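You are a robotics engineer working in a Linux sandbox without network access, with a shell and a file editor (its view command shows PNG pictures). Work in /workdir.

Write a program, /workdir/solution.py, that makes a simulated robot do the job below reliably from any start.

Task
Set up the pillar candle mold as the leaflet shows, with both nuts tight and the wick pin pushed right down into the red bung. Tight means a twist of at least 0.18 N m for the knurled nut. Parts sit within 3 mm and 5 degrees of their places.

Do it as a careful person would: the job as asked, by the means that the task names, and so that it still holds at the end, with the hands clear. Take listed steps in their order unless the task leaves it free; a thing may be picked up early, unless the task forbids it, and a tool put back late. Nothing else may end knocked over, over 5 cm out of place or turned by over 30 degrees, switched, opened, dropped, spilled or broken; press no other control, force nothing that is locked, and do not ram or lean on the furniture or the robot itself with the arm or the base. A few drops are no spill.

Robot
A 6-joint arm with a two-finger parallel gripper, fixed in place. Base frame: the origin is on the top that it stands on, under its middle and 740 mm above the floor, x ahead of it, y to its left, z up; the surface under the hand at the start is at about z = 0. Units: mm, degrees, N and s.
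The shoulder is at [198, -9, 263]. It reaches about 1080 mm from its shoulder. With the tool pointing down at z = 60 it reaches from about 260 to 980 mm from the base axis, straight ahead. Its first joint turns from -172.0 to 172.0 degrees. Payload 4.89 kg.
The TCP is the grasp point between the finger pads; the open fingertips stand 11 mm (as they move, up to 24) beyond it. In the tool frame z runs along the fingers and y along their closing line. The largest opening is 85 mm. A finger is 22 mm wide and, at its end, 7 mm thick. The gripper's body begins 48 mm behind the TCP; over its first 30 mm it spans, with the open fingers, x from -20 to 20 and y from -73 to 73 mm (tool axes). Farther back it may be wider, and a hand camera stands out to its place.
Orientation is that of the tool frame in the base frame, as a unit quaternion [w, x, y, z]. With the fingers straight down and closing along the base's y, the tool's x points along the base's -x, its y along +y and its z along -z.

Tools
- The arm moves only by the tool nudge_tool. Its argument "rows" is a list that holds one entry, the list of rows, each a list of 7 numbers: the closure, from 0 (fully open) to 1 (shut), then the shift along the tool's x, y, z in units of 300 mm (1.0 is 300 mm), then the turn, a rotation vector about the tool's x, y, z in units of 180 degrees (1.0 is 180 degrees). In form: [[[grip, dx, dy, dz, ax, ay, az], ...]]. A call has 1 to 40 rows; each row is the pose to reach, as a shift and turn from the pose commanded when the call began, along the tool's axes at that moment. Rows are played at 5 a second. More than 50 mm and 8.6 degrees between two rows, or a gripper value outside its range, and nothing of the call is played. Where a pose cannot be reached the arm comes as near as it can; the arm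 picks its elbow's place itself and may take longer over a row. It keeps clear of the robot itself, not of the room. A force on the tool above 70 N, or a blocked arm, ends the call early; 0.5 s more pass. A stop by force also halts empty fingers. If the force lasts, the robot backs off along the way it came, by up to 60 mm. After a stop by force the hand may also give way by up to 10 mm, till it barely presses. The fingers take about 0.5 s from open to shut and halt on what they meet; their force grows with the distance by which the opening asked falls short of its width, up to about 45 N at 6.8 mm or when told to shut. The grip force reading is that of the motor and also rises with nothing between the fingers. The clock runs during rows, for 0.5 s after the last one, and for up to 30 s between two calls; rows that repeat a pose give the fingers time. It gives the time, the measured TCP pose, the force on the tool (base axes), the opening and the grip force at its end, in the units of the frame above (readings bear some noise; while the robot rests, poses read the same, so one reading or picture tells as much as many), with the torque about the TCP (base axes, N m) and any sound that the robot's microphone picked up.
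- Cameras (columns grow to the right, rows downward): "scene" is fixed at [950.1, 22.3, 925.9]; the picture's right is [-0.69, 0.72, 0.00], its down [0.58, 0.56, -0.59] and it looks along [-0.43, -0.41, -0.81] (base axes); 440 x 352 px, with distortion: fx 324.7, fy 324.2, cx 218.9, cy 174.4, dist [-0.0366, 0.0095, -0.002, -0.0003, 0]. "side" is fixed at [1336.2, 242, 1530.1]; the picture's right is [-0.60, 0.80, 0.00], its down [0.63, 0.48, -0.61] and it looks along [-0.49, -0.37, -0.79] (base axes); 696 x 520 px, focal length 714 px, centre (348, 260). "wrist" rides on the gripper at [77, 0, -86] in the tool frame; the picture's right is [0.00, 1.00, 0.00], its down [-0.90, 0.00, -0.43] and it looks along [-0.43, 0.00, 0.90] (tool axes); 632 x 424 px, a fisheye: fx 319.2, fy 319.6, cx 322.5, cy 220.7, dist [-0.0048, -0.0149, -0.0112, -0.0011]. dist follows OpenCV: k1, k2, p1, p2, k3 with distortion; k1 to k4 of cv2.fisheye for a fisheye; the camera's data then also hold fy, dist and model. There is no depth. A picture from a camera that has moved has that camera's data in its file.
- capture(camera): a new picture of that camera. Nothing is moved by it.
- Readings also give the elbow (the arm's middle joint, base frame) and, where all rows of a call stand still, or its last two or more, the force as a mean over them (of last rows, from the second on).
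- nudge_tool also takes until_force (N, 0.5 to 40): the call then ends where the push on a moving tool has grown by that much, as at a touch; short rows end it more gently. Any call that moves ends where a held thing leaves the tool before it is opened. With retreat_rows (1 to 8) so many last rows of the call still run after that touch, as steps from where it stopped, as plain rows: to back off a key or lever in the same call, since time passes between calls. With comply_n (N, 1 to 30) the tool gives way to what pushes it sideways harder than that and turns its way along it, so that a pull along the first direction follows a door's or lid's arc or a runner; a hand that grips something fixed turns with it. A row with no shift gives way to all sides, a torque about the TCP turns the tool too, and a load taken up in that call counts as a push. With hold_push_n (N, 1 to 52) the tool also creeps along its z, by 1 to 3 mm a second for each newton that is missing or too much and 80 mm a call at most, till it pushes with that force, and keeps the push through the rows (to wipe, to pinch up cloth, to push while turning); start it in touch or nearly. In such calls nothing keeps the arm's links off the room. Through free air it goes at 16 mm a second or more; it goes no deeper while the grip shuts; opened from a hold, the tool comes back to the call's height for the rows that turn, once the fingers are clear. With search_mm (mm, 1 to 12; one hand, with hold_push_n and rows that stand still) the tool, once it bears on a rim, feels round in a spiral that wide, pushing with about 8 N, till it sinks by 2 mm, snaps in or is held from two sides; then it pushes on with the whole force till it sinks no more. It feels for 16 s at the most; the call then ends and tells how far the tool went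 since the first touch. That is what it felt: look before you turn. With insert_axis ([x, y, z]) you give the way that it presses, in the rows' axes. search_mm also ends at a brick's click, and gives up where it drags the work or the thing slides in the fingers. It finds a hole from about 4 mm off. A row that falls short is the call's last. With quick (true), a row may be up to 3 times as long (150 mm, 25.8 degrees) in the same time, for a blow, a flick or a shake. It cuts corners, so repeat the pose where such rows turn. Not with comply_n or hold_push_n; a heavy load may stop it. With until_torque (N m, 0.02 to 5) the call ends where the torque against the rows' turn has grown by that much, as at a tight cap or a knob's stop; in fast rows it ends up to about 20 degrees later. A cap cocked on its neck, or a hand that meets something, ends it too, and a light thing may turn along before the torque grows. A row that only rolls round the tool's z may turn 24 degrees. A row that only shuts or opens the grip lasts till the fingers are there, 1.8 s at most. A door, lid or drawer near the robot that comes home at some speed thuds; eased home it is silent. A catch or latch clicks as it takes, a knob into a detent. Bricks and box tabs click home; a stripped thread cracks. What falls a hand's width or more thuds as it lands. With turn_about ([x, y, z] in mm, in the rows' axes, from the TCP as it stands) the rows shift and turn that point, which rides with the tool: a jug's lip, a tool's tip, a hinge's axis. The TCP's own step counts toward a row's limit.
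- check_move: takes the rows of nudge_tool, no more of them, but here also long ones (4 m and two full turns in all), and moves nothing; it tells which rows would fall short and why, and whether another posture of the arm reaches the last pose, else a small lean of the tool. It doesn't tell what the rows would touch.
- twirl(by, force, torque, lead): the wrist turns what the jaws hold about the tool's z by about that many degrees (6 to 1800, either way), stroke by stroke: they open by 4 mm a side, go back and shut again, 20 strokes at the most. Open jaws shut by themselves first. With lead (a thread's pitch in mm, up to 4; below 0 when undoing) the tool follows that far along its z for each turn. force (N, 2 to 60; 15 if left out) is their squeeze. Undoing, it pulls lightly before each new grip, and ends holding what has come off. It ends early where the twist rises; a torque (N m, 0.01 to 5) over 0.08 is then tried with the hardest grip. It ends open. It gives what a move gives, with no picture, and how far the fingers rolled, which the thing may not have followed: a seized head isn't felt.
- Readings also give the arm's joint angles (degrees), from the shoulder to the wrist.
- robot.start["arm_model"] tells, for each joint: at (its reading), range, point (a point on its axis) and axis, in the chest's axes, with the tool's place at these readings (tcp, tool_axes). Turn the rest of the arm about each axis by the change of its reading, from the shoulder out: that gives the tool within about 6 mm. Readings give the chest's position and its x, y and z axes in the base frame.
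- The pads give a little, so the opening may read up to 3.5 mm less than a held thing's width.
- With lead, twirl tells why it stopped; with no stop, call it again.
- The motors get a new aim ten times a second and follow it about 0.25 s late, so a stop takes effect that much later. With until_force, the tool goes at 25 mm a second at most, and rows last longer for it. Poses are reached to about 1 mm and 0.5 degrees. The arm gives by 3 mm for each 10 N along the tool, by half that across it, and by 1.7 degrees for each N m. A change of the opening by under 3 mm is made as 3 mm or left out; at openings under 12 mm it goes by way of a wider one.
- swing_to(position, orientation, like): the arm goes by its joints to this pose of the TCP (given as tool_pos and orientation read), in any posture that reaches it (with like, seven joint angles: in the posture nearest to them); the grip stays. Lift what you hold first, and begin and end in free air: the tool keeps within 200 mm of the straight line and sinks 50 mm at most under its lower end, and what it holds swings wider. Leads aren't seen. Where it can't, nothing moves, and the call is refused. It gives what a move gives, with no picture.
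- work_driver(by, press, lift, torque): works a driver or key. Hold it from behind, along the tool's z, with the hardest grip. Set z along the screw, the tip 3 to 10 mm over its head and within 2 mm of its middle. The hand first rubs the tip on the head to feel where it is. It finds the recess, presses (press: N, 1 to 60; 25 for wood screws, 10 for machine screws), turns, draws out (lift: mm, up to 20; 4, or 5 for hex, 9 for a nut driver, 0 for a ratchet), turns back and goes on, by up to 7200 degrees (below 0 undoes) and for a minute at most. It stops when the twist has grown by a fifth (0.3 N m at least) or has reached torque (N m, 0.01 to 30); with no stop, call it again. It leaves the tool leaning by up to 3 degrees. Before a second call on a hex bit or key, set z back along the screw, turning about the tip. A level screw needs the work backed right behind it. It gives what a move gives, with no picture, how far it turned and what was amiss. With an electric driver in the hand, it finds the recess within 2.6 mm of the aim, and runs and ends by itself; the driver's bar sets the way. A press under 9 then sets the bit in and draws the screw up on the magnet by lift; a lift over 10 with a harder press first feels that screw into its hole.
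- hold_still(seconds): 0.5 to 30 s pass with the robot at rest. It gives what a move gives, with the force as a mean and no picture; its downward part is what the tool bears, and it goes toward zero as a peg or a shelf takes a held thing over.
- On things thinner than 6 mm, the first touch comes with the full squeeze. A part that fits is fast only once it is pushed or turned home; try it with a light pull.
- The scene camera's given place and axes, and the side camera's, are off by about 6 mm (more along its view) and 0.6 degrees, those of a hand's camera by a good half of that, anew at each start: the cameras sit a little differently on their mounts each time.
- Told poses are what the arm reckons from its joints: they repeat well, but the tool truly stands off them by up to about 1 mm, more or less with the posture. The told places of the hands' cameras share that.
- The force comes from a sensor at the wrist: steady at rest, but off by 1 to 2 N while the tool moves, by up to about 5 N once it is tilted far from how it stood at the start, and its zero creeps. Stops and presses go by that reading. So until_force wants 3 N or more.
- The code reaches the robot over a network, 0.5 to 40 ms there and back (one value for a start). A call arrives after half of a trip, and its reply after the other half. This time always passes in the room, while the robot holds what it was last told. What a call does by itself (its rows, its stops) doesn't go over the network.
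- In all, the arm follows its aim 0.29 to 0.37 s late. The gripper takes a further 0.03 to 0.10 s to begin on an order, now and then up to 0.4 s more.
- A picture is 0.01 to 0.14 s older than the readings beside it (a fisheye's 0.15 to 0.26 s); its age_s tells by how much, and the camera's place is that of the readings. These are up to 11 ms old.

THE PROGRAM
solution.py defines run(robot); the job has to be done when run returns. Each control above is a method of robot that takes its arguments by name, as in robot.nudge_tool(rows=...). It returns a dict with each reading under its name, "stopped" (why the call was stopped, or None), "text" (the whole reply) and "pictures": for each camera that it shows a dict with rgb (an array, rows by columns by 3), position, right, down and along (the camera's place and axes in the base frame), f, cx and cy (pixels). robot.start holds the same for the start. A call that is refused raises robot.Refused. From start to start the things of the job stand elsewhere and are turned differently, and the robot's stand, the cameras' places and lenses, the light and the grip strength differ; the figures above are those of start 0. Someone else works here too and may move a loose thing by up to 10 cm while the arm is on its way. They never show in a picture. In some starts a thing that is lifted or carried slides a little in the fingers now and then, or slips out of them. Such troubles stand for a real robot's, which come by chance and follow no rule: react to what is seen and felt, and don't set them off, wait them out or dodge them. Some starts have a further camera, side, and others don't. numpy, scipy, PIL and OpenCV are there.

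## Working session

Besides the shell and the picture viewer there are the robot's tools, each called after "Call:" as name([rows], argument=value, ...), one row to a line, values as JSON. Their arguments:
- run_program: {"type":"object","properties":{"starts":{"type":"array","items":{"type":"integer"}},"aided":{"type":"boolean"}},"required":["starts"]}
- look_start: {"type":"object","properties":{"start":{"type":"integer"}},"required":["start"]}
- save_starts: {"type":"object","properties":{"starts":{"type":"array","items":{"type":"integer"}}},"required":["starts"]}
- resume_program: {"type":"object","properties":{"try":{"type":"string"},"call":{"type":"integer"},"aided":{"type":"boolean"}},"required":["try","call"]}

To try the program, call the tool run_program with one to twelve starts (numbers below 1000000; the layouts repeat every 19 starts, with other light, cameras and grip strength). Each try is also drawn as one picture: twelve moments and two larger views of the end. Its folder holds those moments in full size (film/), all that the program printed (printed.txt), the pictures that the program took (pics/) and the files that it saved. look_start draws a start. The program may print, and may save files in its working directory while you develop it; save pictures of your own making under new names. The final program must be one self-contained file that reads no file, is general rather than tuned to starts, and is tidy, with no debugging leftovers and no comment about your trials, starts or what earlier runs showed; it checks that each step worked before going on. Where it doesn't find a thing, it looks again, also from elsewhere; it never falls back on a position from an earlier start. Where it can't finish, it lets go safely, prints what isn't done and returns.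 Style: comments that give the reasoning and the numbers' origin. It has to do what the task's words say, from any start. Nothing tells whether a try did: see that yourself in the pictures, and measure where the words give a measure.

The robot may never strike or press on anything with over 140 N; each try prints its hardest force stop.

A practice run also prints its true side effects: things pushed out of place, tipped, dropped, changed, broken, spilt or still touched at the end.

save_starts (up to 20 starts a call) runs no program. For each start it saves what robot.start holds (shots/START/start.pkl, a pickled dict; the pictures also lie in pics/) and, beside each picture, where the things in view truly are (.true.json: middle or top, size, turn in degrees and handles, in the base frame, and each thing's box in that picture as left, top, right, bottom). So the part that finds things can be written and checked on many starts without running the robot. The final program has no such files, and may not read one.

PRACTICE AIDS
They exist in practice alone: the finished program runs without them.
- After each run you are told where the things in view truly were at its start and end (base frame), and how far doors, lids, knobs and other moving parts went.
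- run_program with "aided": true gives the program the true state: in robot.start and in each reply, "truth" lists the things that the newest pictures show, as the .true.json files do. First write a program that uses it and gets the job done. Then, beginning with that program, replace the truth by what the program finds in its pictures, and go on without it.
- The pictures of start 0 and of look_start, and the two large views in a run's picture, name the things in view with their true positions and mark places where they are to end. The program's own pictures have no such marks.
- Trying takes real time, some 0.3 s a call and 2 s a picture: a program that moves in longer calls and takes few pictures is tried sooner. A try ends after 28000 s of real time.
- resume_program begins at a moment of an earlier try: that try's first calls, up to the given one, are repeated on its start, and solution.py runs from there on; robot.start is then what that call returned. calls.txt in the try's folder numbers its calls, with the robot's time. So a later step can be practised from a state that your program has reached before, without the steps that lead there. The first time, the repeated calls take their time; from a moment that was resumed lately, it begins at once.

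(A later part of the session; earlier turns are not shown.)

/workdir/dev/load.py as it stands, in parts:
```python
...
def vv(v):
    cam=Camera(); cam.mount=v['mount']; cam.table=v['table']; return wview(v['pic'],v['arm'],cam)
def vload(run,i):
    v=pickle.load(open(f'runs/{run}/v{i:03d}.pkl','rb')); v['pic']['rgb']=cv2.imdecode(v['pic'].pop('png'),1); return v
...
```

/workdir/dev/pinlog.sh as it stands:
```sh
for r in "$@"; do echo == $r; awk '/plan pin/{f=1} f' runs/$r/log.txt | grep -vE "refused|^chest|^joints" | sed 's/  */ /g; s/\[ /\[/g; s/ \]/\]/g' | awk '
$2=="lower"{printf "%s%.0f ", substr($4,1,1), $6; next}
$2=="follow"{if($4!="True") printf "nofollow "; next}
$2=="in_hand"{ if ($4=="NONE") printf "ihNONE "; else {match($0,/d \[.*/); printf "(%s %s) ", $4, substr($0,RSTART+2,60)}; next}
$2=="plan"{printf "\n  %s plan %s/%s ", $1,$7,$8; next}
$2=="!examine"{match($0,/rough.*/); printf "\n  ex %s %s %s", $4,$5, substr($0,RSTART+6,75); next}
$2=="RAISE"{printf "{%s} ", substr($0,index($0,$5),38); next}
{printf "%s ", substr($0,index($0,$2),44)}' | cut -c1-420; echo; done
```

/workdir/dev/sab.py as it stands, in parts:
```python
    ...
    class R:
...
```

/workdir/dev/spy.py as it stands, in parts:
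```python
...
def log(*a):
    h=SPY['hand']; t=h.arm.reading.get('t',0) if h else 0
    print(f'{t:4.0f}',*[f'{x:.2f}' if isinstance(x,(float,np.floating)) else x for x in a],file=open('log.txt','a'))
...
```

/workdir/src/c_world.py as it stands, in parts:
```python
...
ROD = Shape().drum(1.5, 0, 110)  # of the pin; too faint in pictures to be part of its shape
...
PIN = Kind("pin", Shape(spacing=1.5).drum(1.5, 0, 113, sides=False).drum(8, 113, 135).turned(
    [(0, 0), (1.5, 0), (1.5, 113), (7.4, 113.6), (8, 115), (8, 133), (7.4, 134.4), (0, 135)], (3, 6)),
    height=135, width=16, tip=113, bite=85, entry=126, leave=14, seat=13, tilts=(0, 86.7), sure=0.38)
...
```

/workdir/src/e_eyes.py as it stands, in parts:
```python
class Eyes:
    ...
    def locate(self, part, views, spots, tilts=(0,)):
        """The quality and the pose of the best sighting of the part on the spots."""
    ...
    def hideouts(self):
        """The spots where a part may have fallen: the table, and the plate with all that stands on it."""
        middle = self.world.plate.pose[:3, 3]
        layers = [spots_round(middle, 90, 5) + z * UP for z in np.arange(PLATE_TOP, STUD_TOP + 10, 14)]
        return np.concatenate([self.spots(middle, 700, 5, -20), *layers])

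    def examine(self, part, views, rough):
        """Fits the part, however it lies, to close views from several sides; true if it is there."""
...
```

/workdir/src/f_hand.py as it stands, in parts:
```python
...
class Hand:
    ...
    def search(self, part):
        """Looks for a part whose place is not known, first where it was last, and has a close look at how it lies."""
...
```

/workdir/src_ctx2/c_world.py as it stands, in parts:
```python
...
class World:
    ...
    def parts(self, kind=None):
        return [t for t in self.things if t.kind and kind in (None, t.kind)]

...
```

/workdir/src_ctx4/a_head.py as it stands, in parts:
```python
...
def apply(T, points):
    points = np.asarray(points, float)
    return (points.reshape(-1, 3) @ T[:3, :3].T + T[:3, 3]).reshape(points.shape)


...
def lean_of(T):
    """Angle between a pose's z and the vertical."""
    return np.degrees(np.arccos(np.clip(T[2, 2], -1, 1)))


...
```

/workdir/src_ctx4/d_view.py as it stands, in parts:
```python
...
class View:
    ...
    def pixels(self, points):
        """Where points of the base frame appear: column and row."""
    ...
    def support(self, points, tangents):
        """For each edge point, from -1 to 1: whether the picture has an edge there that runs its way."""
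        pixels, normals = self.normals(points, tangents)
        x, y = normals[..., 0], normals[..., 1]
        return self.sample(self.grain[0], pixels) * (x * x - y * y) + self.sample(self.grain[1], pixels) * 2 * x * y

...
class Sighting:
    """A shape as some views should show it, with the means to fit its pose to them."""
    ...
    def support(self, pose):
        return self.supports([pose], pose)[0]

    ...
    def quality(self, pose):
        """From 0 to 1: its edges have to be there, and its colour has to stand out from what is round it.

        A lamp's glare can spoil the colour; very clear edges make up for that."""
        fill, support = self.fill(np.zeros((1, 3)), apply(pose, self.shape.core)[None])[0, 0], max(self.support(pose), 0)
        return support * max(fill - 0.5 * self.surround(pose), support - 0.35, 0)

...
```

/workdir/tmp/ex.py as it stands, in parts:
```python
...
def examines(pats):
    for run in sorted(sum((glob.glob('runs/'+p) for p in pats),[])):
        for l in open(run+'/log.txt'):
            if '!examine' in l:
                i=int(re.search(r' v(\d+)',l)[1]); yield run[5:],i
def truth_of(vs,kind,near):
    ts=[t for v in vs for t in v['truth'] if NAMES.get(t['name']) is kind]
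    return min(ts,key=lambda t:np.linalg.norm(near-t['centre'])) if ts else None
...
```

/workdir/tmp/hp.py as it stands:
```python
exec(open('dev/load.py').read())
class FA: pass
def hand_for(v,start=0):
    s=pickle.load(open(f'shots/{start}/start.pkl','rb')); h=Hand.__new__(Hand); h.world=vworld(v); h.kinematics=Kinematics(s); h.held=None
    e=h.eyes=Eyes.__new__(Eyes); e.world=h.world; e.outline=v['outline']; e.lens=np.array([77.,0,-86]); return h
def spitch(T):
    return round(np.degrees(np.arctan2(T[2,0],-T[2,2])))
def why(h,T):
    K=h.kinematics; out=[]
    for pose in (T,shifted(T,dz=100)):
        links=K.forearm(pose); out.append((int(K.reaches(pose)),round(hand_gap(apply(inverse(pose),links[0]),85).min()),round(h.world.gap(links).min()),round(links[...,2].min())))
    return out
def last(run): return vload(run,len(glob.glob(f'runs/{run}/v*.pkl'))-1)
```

Call:
run_program(starts=[404,405,400,7,9,13,15,16], aided=true)

```text
start 404: the program ran to its end; ended at 1001 s after 734 calls; force stops 0; side effects: none; picture: runs/031_start404/film.png
truly, at the start (base frame, mm): silicone bung middle [508.0, -227.0, 9.0], turned 178.0 degrees; clear mold tube middle [588.0, -313.0, 45.0], turned 100.0 degrees; pouring collar middle [722.0, -308.0, 11.0], turned -160.0 degrees; clamp bar middle [167.0, -261.0, 5.0], turned 53.0 degrees; wick pin middle [201.0, -415.0, 73.0], turned 180.0 degrees; knurled nut middle [291.0, -243.0, 8.0], turned 33.0 degrees; knurled nut middle [270.0, -369.0, 8.0], turned -172.0 degrees; leaflet middle [399.0, -555.0, 133.0], turned -180.0 degrees
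truly, at the end (base frame, mm): silicone bung middle [399.0, -333.0, 17.0], turned 158.0 degrees; clear mold tube middle [399.0, -333.0, 57.0], turned 98.0 degrees; pouring collar middle [399.0, -334.0, 105.0], turned 174.0 degrees; clamp bar middle [400.0, -334.0, 121.0], turned 179.0 degrees; wick pin middle [399.0, -334.0, 81.0], turned -30.0 degrees; knurled nut middle [344.0, -334.0, 134.0], turned -34.0 degrees; knurled nut middle [456.0, -334.0, 134.0], turned -173.0 degrees; leaflet middle [399.0, -555.0, 133.0], turned -180.0 degrees

start 405: the program ran to its end; ended at 847 s after 573 calls; force stops 0; side effects: none; picture: runs/031_start405/film.png
truly, at the start (base frame, mm): silicone bung middle [427.0, -218.0, 9.0], turned -89.0 degrees; clear mold tube middle [627.0, -164.0, 45.0], turned 141.0 degrees; pouring collar middle [525.0, -298.0, 11.0], turned -179.0 degrees; clamp bar middle [657.0, -436.0, 5.0], turned 163.0 degrees; wick pin middle [788.0, -343.0, 73.0], turned -45.0 degrees; knurled nut middle [665.0, -335.0, 8.0], turned -165.0 degrees; knurled nut middle [826.0, -542.0, 8.0], turned -7.0 degrees
truly, at the end (base frame, mm): silicone bung middle [589.0, -259.0, 17.0], turned -149.0 degrees; clear mold tube middle [590.0, -259.0, 57.0], turned 131.0 degrees; pouring collar middle [589.0, -259.0, 105.0], turned 121.0 degrees; clamp bar middle [590.0, -259.0, 121.0], turned 135.0 degrees; wick pin middle [590.0, -259.0, 81.0], turned 34.0 degrees; knurled nut middle [629.0, -298.0, 134.0], turned -55.0 degrees; knurled nut middle [550.0, -219.0, 134.0], turned 80.0 degrees; leaflet middle [750.0, -56.0, 133.0], turned -50.0 degrees

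start 400: the program ran to its end; ended at 1231 s after 822 calls; force stops 0; side effects: none; picture: runs/031_start400/film.png
truly, at the start (base frame, mm): silicone bung middle [699.0, -200.0, 9.0], turned -80.0 degrees; clear mold tube middle [640.0, -454.0, 45.0], turned 30.0 degrees; pouring collar middle [842.0, -253.0, 11.0], turned -167.0 degrees; clamp bar middle [470.0, -231.0, 5.0], turned 169.0 degrees; wick pin middle [401.0, -415.0, 73.0], turned 180.0 degrees; knurled nut middle [341.0, -375.0, 8.0], turned 70.0 degrees; knurled nut middle [333.0, -251.0, 8.0], turned 162.0 degrees; short cream pillar candle middle [33.0, -652.0, 30.0], turned 165.0 degrees
truly, at the end (base frame, mm): silicone bung middle [600.0, -334.0, 17.0], turned -106.0 degrees; clear mold tube middle [600.0, -334.0, 57.0], turned 41.0 degrees; pouring collar middle [599.0, -334.0, 105.0], turned -176.0 degrees; clamp bar middle [600.0, -334.0, 121.0], turned -180.0 degrees; wick pin middle [600.0, -334.0, 80.0], turned -98.0 degrees; knurled nut middle [544.0, -334.0, 134.0], turned -23.0 degrees; knurled nut middle [656.0, -334.0, 134.0], turned -107.0 degrees; leaflet middle [619.0, -623.0, 133.0], turned -180.0 degrees

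start 7: the program ran to its end; ended at 821 s after 414 calls; force stops 0; side effects: none; picture: runs/031_start7/film.png
truly, at the start (base frame, mm): silicone bung middle [684.0, -245.0, 9.0], turned 20.0 degrees; clear mold tube middle [863.0, -401.0, 45.0], turned -29.0 degrees; pouring collar middle [813.0, -237.0, 11.0], turned -134.0 degrees; clamp bar middle [582.0, -164.0, 5.0], turned 174.0 degrees; wick pin middle [401.0, -415.0, 73.0], turned 180.0 degrees; knurled nut middle [451.0, -345.0, 8.0], turned -95.0 degrees; knurled nut middle [318.0, -395.0, 8.0], turned -162.0 degrees; short cream pillar candle middle [33.0, -652.0, 30.0], turned 165.0 degrees
truly, at the end (base frame, mm): silicone bung middle [600.0, -334.0, 17.0], turned 44.0 degrees; clear mold tube middle [599.0, -334.0, 57.0], turned -29.0 degrees; pouring collar middle [600.0, -334.0, 105.0], turned -143.0 degrees; clamp bar middle [600.0, -334.0, 121.0], turned -180.0 degrees; wick pin middle [600.0, -334.0, 81.0], turned 27.0 degrees; knurled nut middle [544.0, -334.0, 134.0], turned 151.0 degrees; knurled nut middle [656.0, -334.0, 134.0], turned -66.0 degrees; leaflet middle [536.0, -581.0, 133.0], turned 169.0 degrees

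start 9: the program ran to its end; ended at 779 s after 412 calls; force stops 0; side effects: none; picture: runs/031_start9/film.png
truly, at the start (base frame, mm): silicone bung middle [733.0, -187.0, 9.0], turned 103.0 degrees; clear mold tube middle [563.0, -408.0, 45.0], turned 167.0 degrees; pouring collar middle [768.0, -300.0, 11.0], turned 173.0 degrees; clamp bar middle [557.0, -217.0, 5.0], turned 154.0 degrees; wick pin middle [401.0, -415.0, 73.0], turned 180.0 degrees; knurled nut middle [433.0, -219.0, 8.0], turned 145.0 degrees; knurled nut middle [412.0, -318.0, 8.0], turned -175.0 degrees; leaflet middle [525.0, -611.0, 133.0], turned 177.0 degrees
truly, at the end (base frame, mm): silicone bung middle [600.0, -334.0, 17.0], turned 168.0 degrees; clear mold tube middle [600.0, -334.0, 57.0], turned 177.0 degrees; pouring collar middle [599.0, -334.0, 105.0], turned 162.0 degrees; clamp bar middle [599.0, -334.0, 121.0], turned 180.0 degrees; wick pin middle [599.0, -334.0, 80.0], turned -9.0 degrees; knurled nut middle [544.0, -334.0, 134.0], turned 96.0 degrees; knurled nut middle [656.0, -334.0, 134.0], turned -100.0 degrees; leaflet middle [525.0, -611.0, 133.0], turned 177.0 degrees

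start 13: the program ran to its end; ended at 878 s after 466 calls; force stops 0; side effects: none; picture: runs/031_start13/film.png
truly, at the start (base frame, mm): silicone bung middle [184.0, -433.0, 9.0], turned 113.0 degrees; clear mold tube middle [483.0, -345.0, 45.0], turned -146.0 degrees; pouring collar middle [361.0, -364.0, 11.0], turned -126.0 degrees; clamp bar middle [151.0, -601.0, 5.0], turned 146.0 degrees; wick pin middle [415.0, -799.0, 73.0], turned -90.0 degrees; knurled nut middle [416.0, -714.0, 8.0], turned 96.0 degrees; knurled nut middle [250.0, -913.0, 8.0], turned -171.0 degrees
truly, at the end (base frame, mm): silicone bung middle [334.0, -600.0, 17.0], turned 138.0 degrees; clear mold tube middle [334.0, -600.0, 57.0], turned -116.0 degrees; pouring collar middle [334.0, -599.0, 105.0], turned -137.0 degrees; clamp bar middle [334.0, -600.0, 121.0], turned 90.0 degrees; wick pin middle [334.0, -600.0, 81.0], turned -172.0 degrees; knurled nut middle [334.0, -544.0, 134.0], turned -140.0 degrees; knurled nut middle [334.0, -656.0, 134.0], turned 141.0 degrees; leaflet middle [573.0, -653.0, 133.0], turned -91.0 degrees

start 15: the program ran to its end; ended at 879 s after 466 calls; force stops 0; side effects: none; picture: runs/031_start15/film.png
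truly, at the start (base frame, mm): silicone bung middle [757.0, -270.0, 9.0], turned 89.0 degrees; clear mold tube middle [968.0, -130.0, 45.0], turned -136.0 degrees; pouring collar middle [758.0, -83.0, 11.0], turned 131.0 degrees; clamp bar middle [492.0, -135.0, 5.0], turned 25.0 degrees; wick pin middle [401.0, -365.0, 73.0], turned 180.0 degrees; knurled nut middle [385.0, -284.0, 8.0], turned -23.0 degrees; knurled nut middle [453.0, -347.0, 8.0], turned 21.0 degrees; leaflet middle [505.0, -541.0, 133.0], turned 180.0 degrees
truly, at the end (base frame, mm): silicone bung middle [600.0, -284.0, 17.0], turned 64.0 degrees; clear mold tube middle [600.0, -285.0, 57.0], turned -141.0 degrees; pouring collar middle [600.0, -284.0, 105.0], turned 111.0 degrees; clamp bar middle [599.0, -285.0, 121.0], turned 0.0 degrees; wick pin middle [599.0, -284.0, 80.0], turned 7.0 degrees; knurled nut middle [544.0, -284.0, 134.0], turned -68.0 degrees; knurled nut middle [656.0, -284.0, 134.0], turned 67.0 degrees; leaflet middle [505.0, -541.0, 133.0], turned 180.0 degrees

start 16: the program ran to its end; ended at 889 s after 380 calls; force stops 0; side effects: none; picture: runs/031_start16/film.png
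truly, at the start (base frame, mm): silicone bung middle [503.0, -115.0, 9.0], turned -11.0 degrees; clear mold tube middle [448.0, -2.0, 45.0], turned 21.0 degrees; pouring collar middle [691.0, -114.0, 11.0], turned 26.0 degrees; clamp bar middle [675.0, -410.0, 5.0], turned -61.0 degrees; wick pin middle [859.0, -272.0, 73.0], turned -45.0 degrees; knurled nut middle [601.0, -335.0, 8.0], turned 28.0 degrees; knurled nut middle [752.0, -329.0, 8.0], turned 148.0 degrees
truly, at the end (base frame, mm): silicone bung middle [661.0, -188.0, 17.0], turned -1.0 degrees; clear mold tube middle [661.0, -188.0, 57.0], turned 3.0 degrees; pouring collar middle [661.0, -187.0, 105.0], turned 132.0 degrees; clamp bar middle [660.0, -188.0, 121.0], turned -45.0 degrees; wick pin middle [778.0, -239.0, 14.0], turned -90.0 degrees; knurled nut middle [700.0, -228.0, 134.0], turned -14.0 degrees; knurled nut middle [621.0, -149.0, 134.0], turned -139.0 degrees; leaflet middle [788.0, 22.0, 133.0], turned -48.0 degrees
Not done: the pin was not found. Still to be fitted: pin.
```

```bash
cd /workdir; sed -i 's/substr($0,RSTART+2,60)/substr($0,index($0,"err"),32)/' dev/pinlog.sh; sh dev/pinlog.sh 031_start16 031_start400 031_start404 031_start15 | cut -c1-300 | grep -v '^$'; cat > tmp/t2.py <<'E'
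exec(open('tmp/hp.py').read())
run='031_start16'; n=len(glob.glob(f'runs/{run}/v*.pkl')); ims=[]
for i in range(n):
    v=vload(run,i)
    if 'search' in v['tag'] and len(ims)<6:
        t=[t for t in v['truth'] if t['name']=='wick pin']; w=vv(v); c=w.pixels(np.array([778,-239,14.])); print(i,t and (t[0]['tilt'],t[0]['centre']),c)
        ims.append(cv2.resize(cv2.getRectSubPix(v['pic']['rgb'],(240,240),tuple(map(float,c)))[:,:,::-1],(320,320)))
cv2.imwrite('tmp/a.png',np.vstack([np.hstack(ims[:3]),np.hstack(ims[3:6])]))
E
python3 tmp/t2.py
```

```text
== 031_start16
  672 plan 0,/0) (v49 err[-1.2 -0.7 -0.3] tilt0/0) {the pin was lost or caught on the way } 
  ex False v54 [725.6 -224.1 24.6] 87 1.1s
  ex False v61 [725.6 -221.9 24.6] 87 1.0s
  ex False v68 [718.4 -216.7 52.6] 87 1.3s
  ex False v75 [742.1 -235.1 66.6] 87 1.4s
  ex False v84 [725.9 -224.6 24.6] 87 1.4s{the pin was not found None [726. -224.} 
== 031_start400
  712 plan 0,/0) (v57 err[-0.3 -0.3 -0.7] tilt1/0) {the pin was lost or caught on the way } 
  ex True v62 [498.5 -362.7 8.6] 87 q 0.43 0.63 err[-0.3 0.3 0.4] tilt87/87 1.3s
  757 plan 8,/8) (v65 err[-2. 0.2 0.4] tilt87/87) !set_down [312.6 -151.6 3.5] 87 
  ex True v70 [416.7 -214.6 8.6] 87 q 0.43 0.70 err[-0.3 0.6 0.4] tilt87/87 1.5s
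  816 plan 32,/55) (v73 err[0.3 1.1 1.] tilt87/87) (v74 err[1.1 2.3 -4.3] tilt0/3) (v75 err[0.8 -0.2 -3.2] tilt3/0) T123 T127 F113 F24 bear 51.00 from 11.45 to 10.35 [-2. 3. 50.3] press pin over 10.75 v76 err[0.9 -5.5 -11.5] 
  ex True v81 [600.2 -340.8 146.1] 0 q 0.38 0.76 err[0.3 -9. -1.5] tilt12/3 1.3sbear 51.00 from 10.85 to 4.45 [-1.9 3. 50.2] press pin over 4.75 v82 err[2.9 -7.5 -6.5] t 
  ex True v87 [601.2 -339.8 146.1] 0 q 0.40 0.78 err[-1.1 3.2 0.6] tilt14/17 1.3s
  976 plan 12,/5) (v90 err[2.8 1.1 0.4] tilt14/17) (v91 err[-14.2 4.2 -12.] tilt13/31) (v92 err[-14.3 4.4 -11.5] tilt19/0) F116 F116 T128 F116 T129 F106 T18 press pin over -3.35 v93 err[50.9 -52.5 75.5 
  ex True v98 [602.1 -261.6 8.6] 87 q 0.25 0.65 err[-0.6 0.8 0.4] tilt87/87 1.5s
  1076 plan 22,/65) (v101 err[-0.2 1.5 0.3] tilt87/87) {the pin was lost or caught on the way } 
  ex True v108 [589.2 -265.5 8.6] 87 q 0.25 0.62 err[-1.4 0.4 2.5] tilt87/88 1.5s
  1140 plan 43,/45) (v111 err[-1.7 -0.9 -0.2] tilt87/89) (v112 err[-3.6 0.3 -3.5] tilt3/0) (v113 err[-4. 1.2 -4.] tilt3/0) T126 T125 T123 F112 F19 bear 51.00 from 5.25 to -0.15 [-3.7 2.2 50.] press pin over -0.15 v114 err[-0.1 0.5 0.5]  DONE 
== 031_start404
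  865 plan 0,/0) (v73 err[-1.4 0.9 -0.4] tilt1/0) {the pin was lost or caught on the way } 
  ex True v78 [341.8 -423.5 8.6] 87 q 0.39 0.65 err[-0.2 0.5 0.4] tilt87/87 1.3s
  911 plan 22,/65) (v81 err[0.3 0. 1.1] tilt87/87) (v82 err[0.7 1.1 1.4] tilt1/0) (v83 err[0.8 0.7 0.7] tilt1/0) T121 T124 F113 F19 bear 51.00 from 6.95 to -0.55 [-1.6 4.1 51.2 press pin over -0.25 v84 err[0.9 -0.1 -0.5]  DONE 
== 031_start15
  691 plan 0,/0) (v51 err[-1. -1.6 -0.4] tilt1/0) {the pin was lost or caught on the way } 
  ex True v56 [530.8 -339.8 8.6] 87 q 0.43 0.57 err[-0.7 -0.1 0.4] tilt87/87 1.6s
  736 plan 2,/2) (v59 err[0.2 -1. -0.3] tilt87/87) !set_down [311.9 -162.6 3.5] 87 
  ex True v64 [416.5 -225.4 8.6] 87 q 0.36 0.70 err[-0.9 -0.4 0.4] tilt87/87 1.5s
  791 plan 22,/65) (v67 err[0.2 -1.5 0.7] tilt88/87) (v68 err[0.7 -0.9 -0.3] tilt1/0) (v69 err[0.7 -1.7 -0.2] tilt1/0) T121 T125 F111 F18 bear 51.00 from 4.85 to -0.65 [-1.6 2.5 49.9 press pin over -0.25 v70 err[0.2 -0.5 0.5] t DONE 
50 (79, [778.0, -239.0, 14.0]) [352.41 197.66]
51 (79, [778.0, -239.0, 14.0]) [289.9  193.31]
52 (79, [778.0, -239.0, 14.0]) [260.52 156.36]
53 (79, [778.0, -239.0, 14.0]) [325.64 230.28]
54 (79, [778.0, -239.0, 14.0]) [382.4  147.88]
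55 (79, [778.0, -239.0, 14.0]) [485.45 335.14]
```

View /workdir/tmp/a.png

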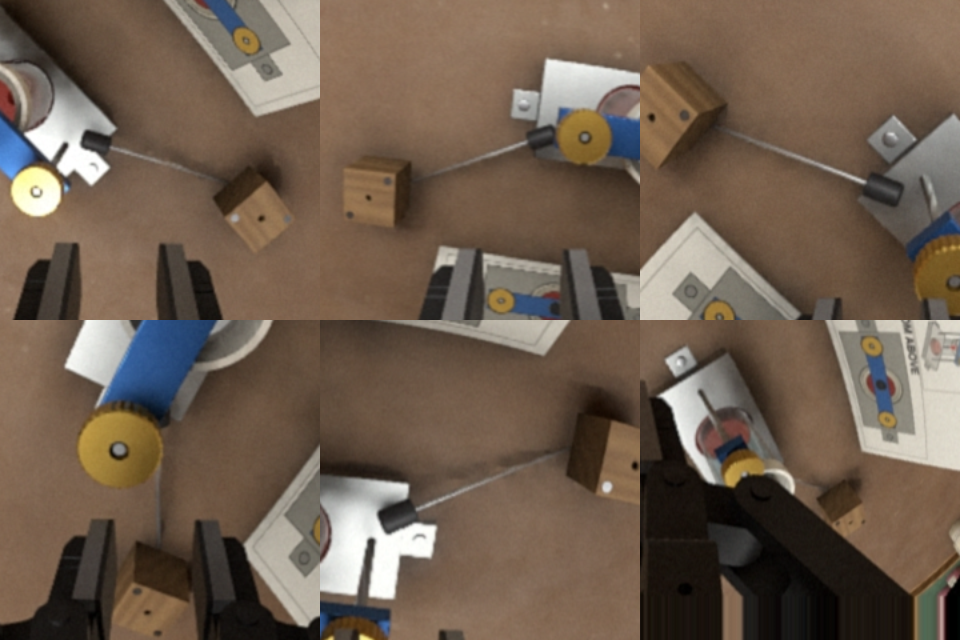

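```bash
cd /workdir; cat > tmp/t1.py <<'E'
exec(open('tmp/ex.py').read())
for run,i in examines(['031*','030*']):
    vs=[vload(run,k) for k in range(i-4,i+1)]
    if vs[-1]['part']!=6 or (run=='030_start404' and i>80) or (run=='030_start400' and i>110): continue
    ws=[vv(v) for v in vs]; h=hand_for(vs[-1]); e=h.eyes; part=h.world.parts[6]
    l=[l for l in open(f'runs/{run}/log.txt') if '!examine' in l and f' v{i} ' in l][0]; near=np.array([float(x) for x in re.search(r'rough \[(.*?)\]',l)[1].split()])
    sp=e.hideouts(); sp=sp[np.linalg.norm(sp[:,:2]-near[:2],axis=1)<20]
    q,rough=e.locate(part,ws[:2],sp,part.kind.tilts)
    if rough is None: continue
    PIN.sure=0.001; part.pose=None; e.examine(part,ws[2:],rough); PIN.sure=.38
    if part.pose is None: continue
    c=apply(part.pose,(0,0,67.5)); t=truth_of(vs,PIN,c); S=Sighting(PIN.shape,ws[2:],h.world,[part]); R=Sighting(ROD,ws[2:],h.world,[part])
    err=np.abs(c-t['centre']).max() if t else -1
    if S.quality(part.pose)<.3 or err>3: print(run,i,'q%.2f s%.2f rod%.2f'%(S.quality(part.pose),S.support(part.pose),R.support(part.pose)),'e%.1f'%err,round(lean_of(part.pose)),t and t['tilt'])
E
python3 tmp/t1.py; for r in 404 400 405 13; do awk '/plan pin/{exit} 1' runs/031_start$r/log.txt | grep -E "RAISE|grope|!ex|!set" | sed 's/  */ /g' | cut -c1-130; echo; done
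```

```text
030_start3 67 q0.02 s0.15 rod0.04 e131.9 19 87
030_start400 70 q0.34 s0.60 rod0.09 e83.6 9 169
030_start400 95 q0.41 s0.80 rod-0.11 e3.6 2 6
030_start405 77 q0.47 s0.74 rod-0.24 e3.3 9 7
030_start405 84 q0.43 s0.71 rod-0.27 e4.4 10 7
031_start16 54 q0.15 s0.42 rod0.69 e1.8 79 79
031_start16 61 q0.17 s0.43 rod0.73 e2.0 79 79
031_start16 68 q0.15 s0.46 rod0.72 e1.9 79 79
031_start16 75 q0.25 s0.54 rod0.71 e1.5 79 79
031_start16 84 q0.15 s0.43 rod0.70 e1.6 79 79
031_start400 81 q0.38 s0.76 rod-0.15 e9.0 3 12
031_start400 87 q0.40 s0.78 rod-0.26 e3.2 17 14
031_start400 98 q0.25 s0.65 rod0.87 e0.8 87 87
031_start400 108 q0.25 s0.62 rod0.83 e2.5 88 87
 256 RAISE play Slipped the nut was lost or caught on the way stopped in row 6: the held thing left the tool; the commanded pose i
 285 !examine nut True v38 q=0.67 rough [ 224.8 -340.7 10.2] 0 q 0.67 0.80 err[ 0.9 -0.4 0. ] tilt180/180 2.1s
 322 !set_down [ 408.8 -159.3 17. ] 90
 352 !examine nut True v46 q=0.30 rough [ 397.9 -157.3 14. ] 90 q 0.47 0.56 err[ 0.1 -0.5 1. ] tilt90/90 2.2s
 388 !set_down [ 463.6 -156.3 6.4] 25
 417 !examine nut True v54 q=0.88 rough [ 463.4 -156.3 10.2] 0 q 0.88 0.96 err[-0.2 -0.6 0. ] tilt0/0 2.0s

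 162 RAISE play Slipped the collar was lost or caught on the way stopped in row 2: the held thing left the tool; the commanded pos
 192 !examine collar True v26 q=0.82 rough [ 840.9 -253. 13.2] 0 q 0.82 0.96 err[-0.3 0.9 0. ] tilt0/0 3.8s
```

```bash
cd /workdir; ls; wc -l src/*.py; cat dev/build.sh; cat src/a_head.py; cat src/e_eyes.py
```

```text
dev
pics
runs
shots
solution.py
src
src_ctx2
src_ctx3
src_ctx4
start0
tmp
   85 src/a_head.py
  218 src/b_arm.py
  325 src/c_world.py
  375 src/d_view.py
  165 src/e_eyes.py
  425 src/f_hand.py
  176 src/g_steps.py
 1769 total
#!/bin/sh
# build.sh [extra dev files...]
cd /workdir && cat src/[a-z]_*.py "$@" > solution.py && python3 -m pyflakes solution.py 2>/dev/null | head; python3 -c "import ast;ast.parse(open('/workdir/solution.py').read())"
import contextlib
import itertools
from dataclasses import dataclass
from functools import cached_property, lru_cache, reduce

import cv2
import numpy as np
from scipy import ndimage
from scipy.spatial import ConvexHull
from scipy.spatial.transform import Rotation

UP = np.array([0.0, 0.0, 1.0])


class Trouble(Exception):
    """A step cannot be finished; the message says what is amiss."""


# ---------------------------------------------------------------- frames

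def frame(position=(0, 0, 0), rotation=None):
    """A 4 x 4 pose."""
    T = np.eye(4)
    T[:len(position), 3] = position
    if rotation is not None:
        T[:3, :3] = rotation
    return T


def turn(axis, degrees):
    """A pose that only turns, about "x", "y", "z" or a unit vector."""
    axis = np.eye(3)["xyz".index(axis)] if isinstance(axis, str) else np.asarray(axis, float)
    return frame(rotation=cv2.Rodrigues(axis * np.radians(degrees))[0])


def upright(x, y, z=0.0, yaw=0.0):
    return frame((x, y, z)) @ turn("z", yaw)


def hanging(position, yaw, pitch=0.0):
    """Tool pose with the fingers down and the camera's side toward yaw.

    A positive pitch swings the fingertips toward the camera's side."""
    return frame(position) @ turn("z", yaw) @ turn("x", 180) @ turn("y", pitch)


def shifted(T, dx=0.0, dy=0.0, dz=0.0):
    return frame((dx, dy, dz)) @ T


def at_height(T, z):
    return shifted(T, dz=z - T[2, 3])


def apply(T, points):
    points = np.asarray(points, float)
    return (points.reshape(-1, 3) @ T[:3, :3].T + T[:3, 3]).reshape(points.shape)


def inverse(T):
    return frame(-T[:3, :3].T @ T[:3, 3], T[:3, :3].T)


def rotvec(T):
    return Rotation.from_matrix(T[:3, :3]).as_rotvec(degrees=True)


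def yaw_of(T):
    return np.degrees(np.arctan2(T[1, 0], T[0, 0]))


def lean_of(T):
    """Angle between a pose's z and the vertical."""
    return np.degrees(np.arccos(np.clip(T[2, 2], -1, 1)))


def wrap(degrees):
    return (degrees + 180.0) % 360.0 - 180.0


def distance(A, B):
    """Level distance between two poses."""
    return float(np.hypot(*(A[:2, 3] - B[:2, 3])))


class Eyes:
    """Fills the world from pictures and keeps it up to date."""

    def __init__(self, robot, arm, world):
        self.robot, self.arm, self.world = robot, arm, world
        self.wrist = Camera()
        self.lens = apply(inverse(arm.measured), robot.start["pictures"]["wrist"]["position"])  # in the tool frame
        # The scene camera is too coarse for the parts, but it is aimed at the work.
        self.scene = View(robot.start["pictures"]["scene"], Camera())
        self.middle = self.scene.eye - self.scene.pose[:3, 2] * self.scene.eye[2] / self.scene.pose[2, 2]
        self.scene.camera.table = table_colour([self.scene], self.middle)
        self.outline = table_outline([self.scene], self.middle)

    def look(self):
        picture = self.robot.capture(camera="wrist")["pictures"]["wrist"]
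        return View(picture, self.wrist, self.arm.width, self.arm.measured)

    def spots(self, middle, reach, step, margin=0):
        spots = spots_round(middle, reach, step)
        return spots[inset(self.outline, spots) > margin]

    # -------- what stays in place

    def learn_table(self, views):
        self.wrist.table = table_colour(views, self.middle)
        self.outline = table_outline([self.scene, *views], self.middle)
        for view in views:
            view.likeness.cache_clear()

    def find_leaflet(self, views):
        """The leaflet is the tallest thing on the table, so it is found first."""
        sighting, poses = Sighting(LEAFLET, [self.scene, *views]), []
        # It hides the table behind it, so it may stand outside the outline.
        for pose in sighting.propose(np.eye(4), self.spots(self.middle, 700, 30, -120), np.arange(0, 360, 12), 3):
            for finer in sighting.propose(np.eye(4), spots_round(pose[:3, 3], 60, 8), yaw_of(pose) + np.arange(-15, 16, 3), 1):
                poses.append(sighting.settle(finer, 36, 6))
        quality, pose = sighting.best(poses)
        if quality > 0.2:
            self.world.leaflet.pose = pose

    def find_plate(self, view):
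        sighting = Sighting(PLATE, [view], self.world, [self.world.plate])
        poses = sighting.propose(np.eye(4), self.spots(self.middle, 600, 8, 50), np.arange(0, 180, 8), 3)
        quality, pose = sighting.best([sighting.settle(pose, 9, 6) for pose in poses])
        if quality > 0.28:
            self.world.plate.pose = pose

    def calibrate(self, views):
        """Fits the plate and the camera's true place on the hand to views from all sides; true if they agree."""
        plate, starts = self.world.plate, []
        for view in views:
            single = Sighting(PLATE, [view])
            rough = single.search(plate.pose, grid((15, 1.5), (15, 1.5), 0, 0, 0, (3, 3)))
            starts.append(single.refine(lambda x: nudged(rough, x), [5, 5, 5, 0.5, 0.5, 1], (4, 2)))

        def place(x):
            self.wrist.mount = nudged(np.eye(4), x[3:])
            return nudged(plate.pose, (x[0], x[1], 0, 0, 0, x[2]))

        sighting = Sighting(PLATE, views)
        # The mount is said to be off by some 3 mm, more along the view, and 0.4 degrees.
        plate.pose = sighting.refine(place, [10, 10, 3, 3, 3, 5, 0.4, 0.4, 0.4], (2, 2, 1.5), starts)
        return sighting.support(plate.pose) > 0.5

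    def find_holder(self, views, pin):
        sighting = Sighting(HOLDER, views, self.world, [pin, self.world.holder])
        poses = [sighting.settle(upright(*pin.pose[:2, 3], 0, yaw), 6, 12) for yaw in range(0, 90, 22)]
        self.world.holder.pose = sighting.best(poses)[1]

    # -------- the parts

    def locate(self, part, views, spots, tilts=(0,)):
        """The quality and the pose of the best sighting of the part on the spots."""
        kind, poses = part.kind, []
        sighting = Sighting(kind.shape, views, self.world, [part])
        for tilt in tilts:
            yaws = np.arange(0, 180, 6) if kind is BAR else np.arange(0, 360, 10) if tilt % 180 else [0]
            poses += [sighting.settle(pose, 6, 6 * (len(yaws) > 1)) for pose in sighting.propose(kind.rest(tilt), spots, yaws, 3)]
        return sighting.best(poses)

    def find(self, part, views):
        """Looks for the part, the right way up, all over the table; true if it was found."""
        quality, pose = self.locate(part, views, self.spots(self.world.plate.pose[:3, 3], 700, 5, 10))
        if quality > part.kind.sure:
            part.pose = pose
        return quality > part.kind.sure

    def hideouts(self):
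        """The spots where a part may have fallen: the table, and the plate with all that stands on it."""
        middle = self.world.plate.pose[:3, 3]
        layers = [spots_round(middle, 90, 5) + z * UP for z in np.arange(PLATE_TOP, STUD_TOP + 10, 14)]
        return np.concatenate([self.spots(middle, 700, 5, -20), *layers])

    def examine(self, part, views, rough):
        """Fits the part, however it lies, to close views from several sides; true if it is there."""
        kind, near = part.kind, apply(rough, part.shape.bulk)
        sighting, middle = Sighting(kind.shape, views, self.world, [part]), frame(part.shape.bulk)

        def both_ways(pose):
            """An outline hardly tells which way round the part is."""
            return pose, nudged(pose, (0, 0, 0, 180, 0, 0), pose @ middle)

        starts = [start for pose in sighting.silhouettes(near, 4) for start in both_ways(pose)]
        starts += [sighting.search(pose, grid((12, 2), (12, 2), (20, 2.5), 0, 0, 0), frame(near)) for pose in both_ways(rough)]
        pose = max((sighting.free(start) for start in starts), key=sighting.evidence)
        # Mostly it just rests on the table; that is believed unless the free fit is clearly better.
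        resting = self.locate(part, views, spots_round(near, 40, 2), kind.tilts)[1]
        if resting is not None and sighting.evidence(resting) > 0.9 * sighting.evidence(pose):
            pose = resting
        if sighting.quality(pose) > 0.6 * kind.sure:
            if kind is PIN:  # its head is alike at both ends, but it cannot stand on it
                rod, sway = Sighting(ROD, views, self.world, [part]), (8, 0.5)
                ways = [T for T in both_ways(pose) if lean_of(T) < 150]
                pose = max((rod.search(T, grid(0, 0, 0, sway, sway, 0), T @ middle) for T in ways), key=rod.support)
            part.pose = kind.tidied(pose)
        return part.pose is not None

    def follow(self, part, view):
        """Measures the part where it was known to be or, if it was moved, near there; true if it was seen."""
        kind = part.kind
        sighting = Sighting(kind.shape, [view], self.world, [part])
        fallen = lean_of(part.pose) > 8
        # The pin's head alone tells too little of the way that its rod points.
        turnable = kind is BAR or (30 < lean_of(part.pose) < 150 and kind is not PIN)
        quality, pose = sighting.best([sighting.settle(part.pose, 6, 6 * turnable)])
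        if not fallen:  # someone may move a thing by up to 100 mm
            moved = self.locate(part, [view], self.spots(part.pose[:3, 3], 130, 3))
            if moved[0] > quality + 0.05:
                quality, pose = moved[0], kind.aligned(moved[1], part.pose)
        # Less proof is asked where it is expected, and least where it has just been examined.
        seen = quality > kind.sure * (1 if distance(pose, part.pose) > 8 else 0.3 if fallen else 0.6)
        if seen:
            part.pose = pose
        return seen

    def watch(self, view, besides):
        """Follows the other loose parts that no longer show where the view should have them."""
        for part in self.world.parts:
            if part is not besides and part.pose is not None and not part.fitted:
                sighting = Sighting(part.shape, [view], self.world, [part])
                if sighting.shown(part.pose) > 0.4 and sighting.quality(sighting.settle(part.pose, 3, 0)) < part.kind.sure:
                    self.follow(part, view)

    def in_hand(self, part, hold, width, carried):
        """The held part's pose in the tool frame, given what it was before; None if it is not seen there."""
        view, tool = self.look(), self.arm.measured
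        sighting = Sighting(part.shape, [view])
        pads = upright(*apply(tool, (0, 0, fingertip(self.arm.width) - 5)), yaw_of(tool))
        if part.kind is BUNG:  # the rubber is squashed to the opening
            tool = tool @ np.diag([1, min(1, (self.arm.width + 0.5) / width), 1, 1])

        def fit(start, along=0, down=0, swing=0):
            return sighting.fit(start, (along, 0 if swing else (1.5, 0.5), down, 0, swing, 0), pads, (2, 1.5))

        options = [(0, fit(tool @ hold, along=(1, 0.5) if carried else (6, 0.75)))]
        if carried:
            # Flat pads leave it free to sink between them and to swing about their closing line.
            # One picture tells depth poorly, so the more freedom a fit has, the better it has to be.
            sinks = np.arange(3, part.kind.height - part.kind.tip + 3, 6)
            options += [(0.06, fit(shifted(tool @ hold, dz=-sink), down=(3, 0.5))) for sink in sinks]
            options += [(0.18, fit(options[0][1], (5, 1), (12, 1), (24, 4)))]
        support, pose = max(((sighting.support(pose) - doubt, pose) for doubt, pose in options), key=lambda pair: pair[0])
        return np.linalg.inv(tool) @ pose if support > 0.2 else None
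```

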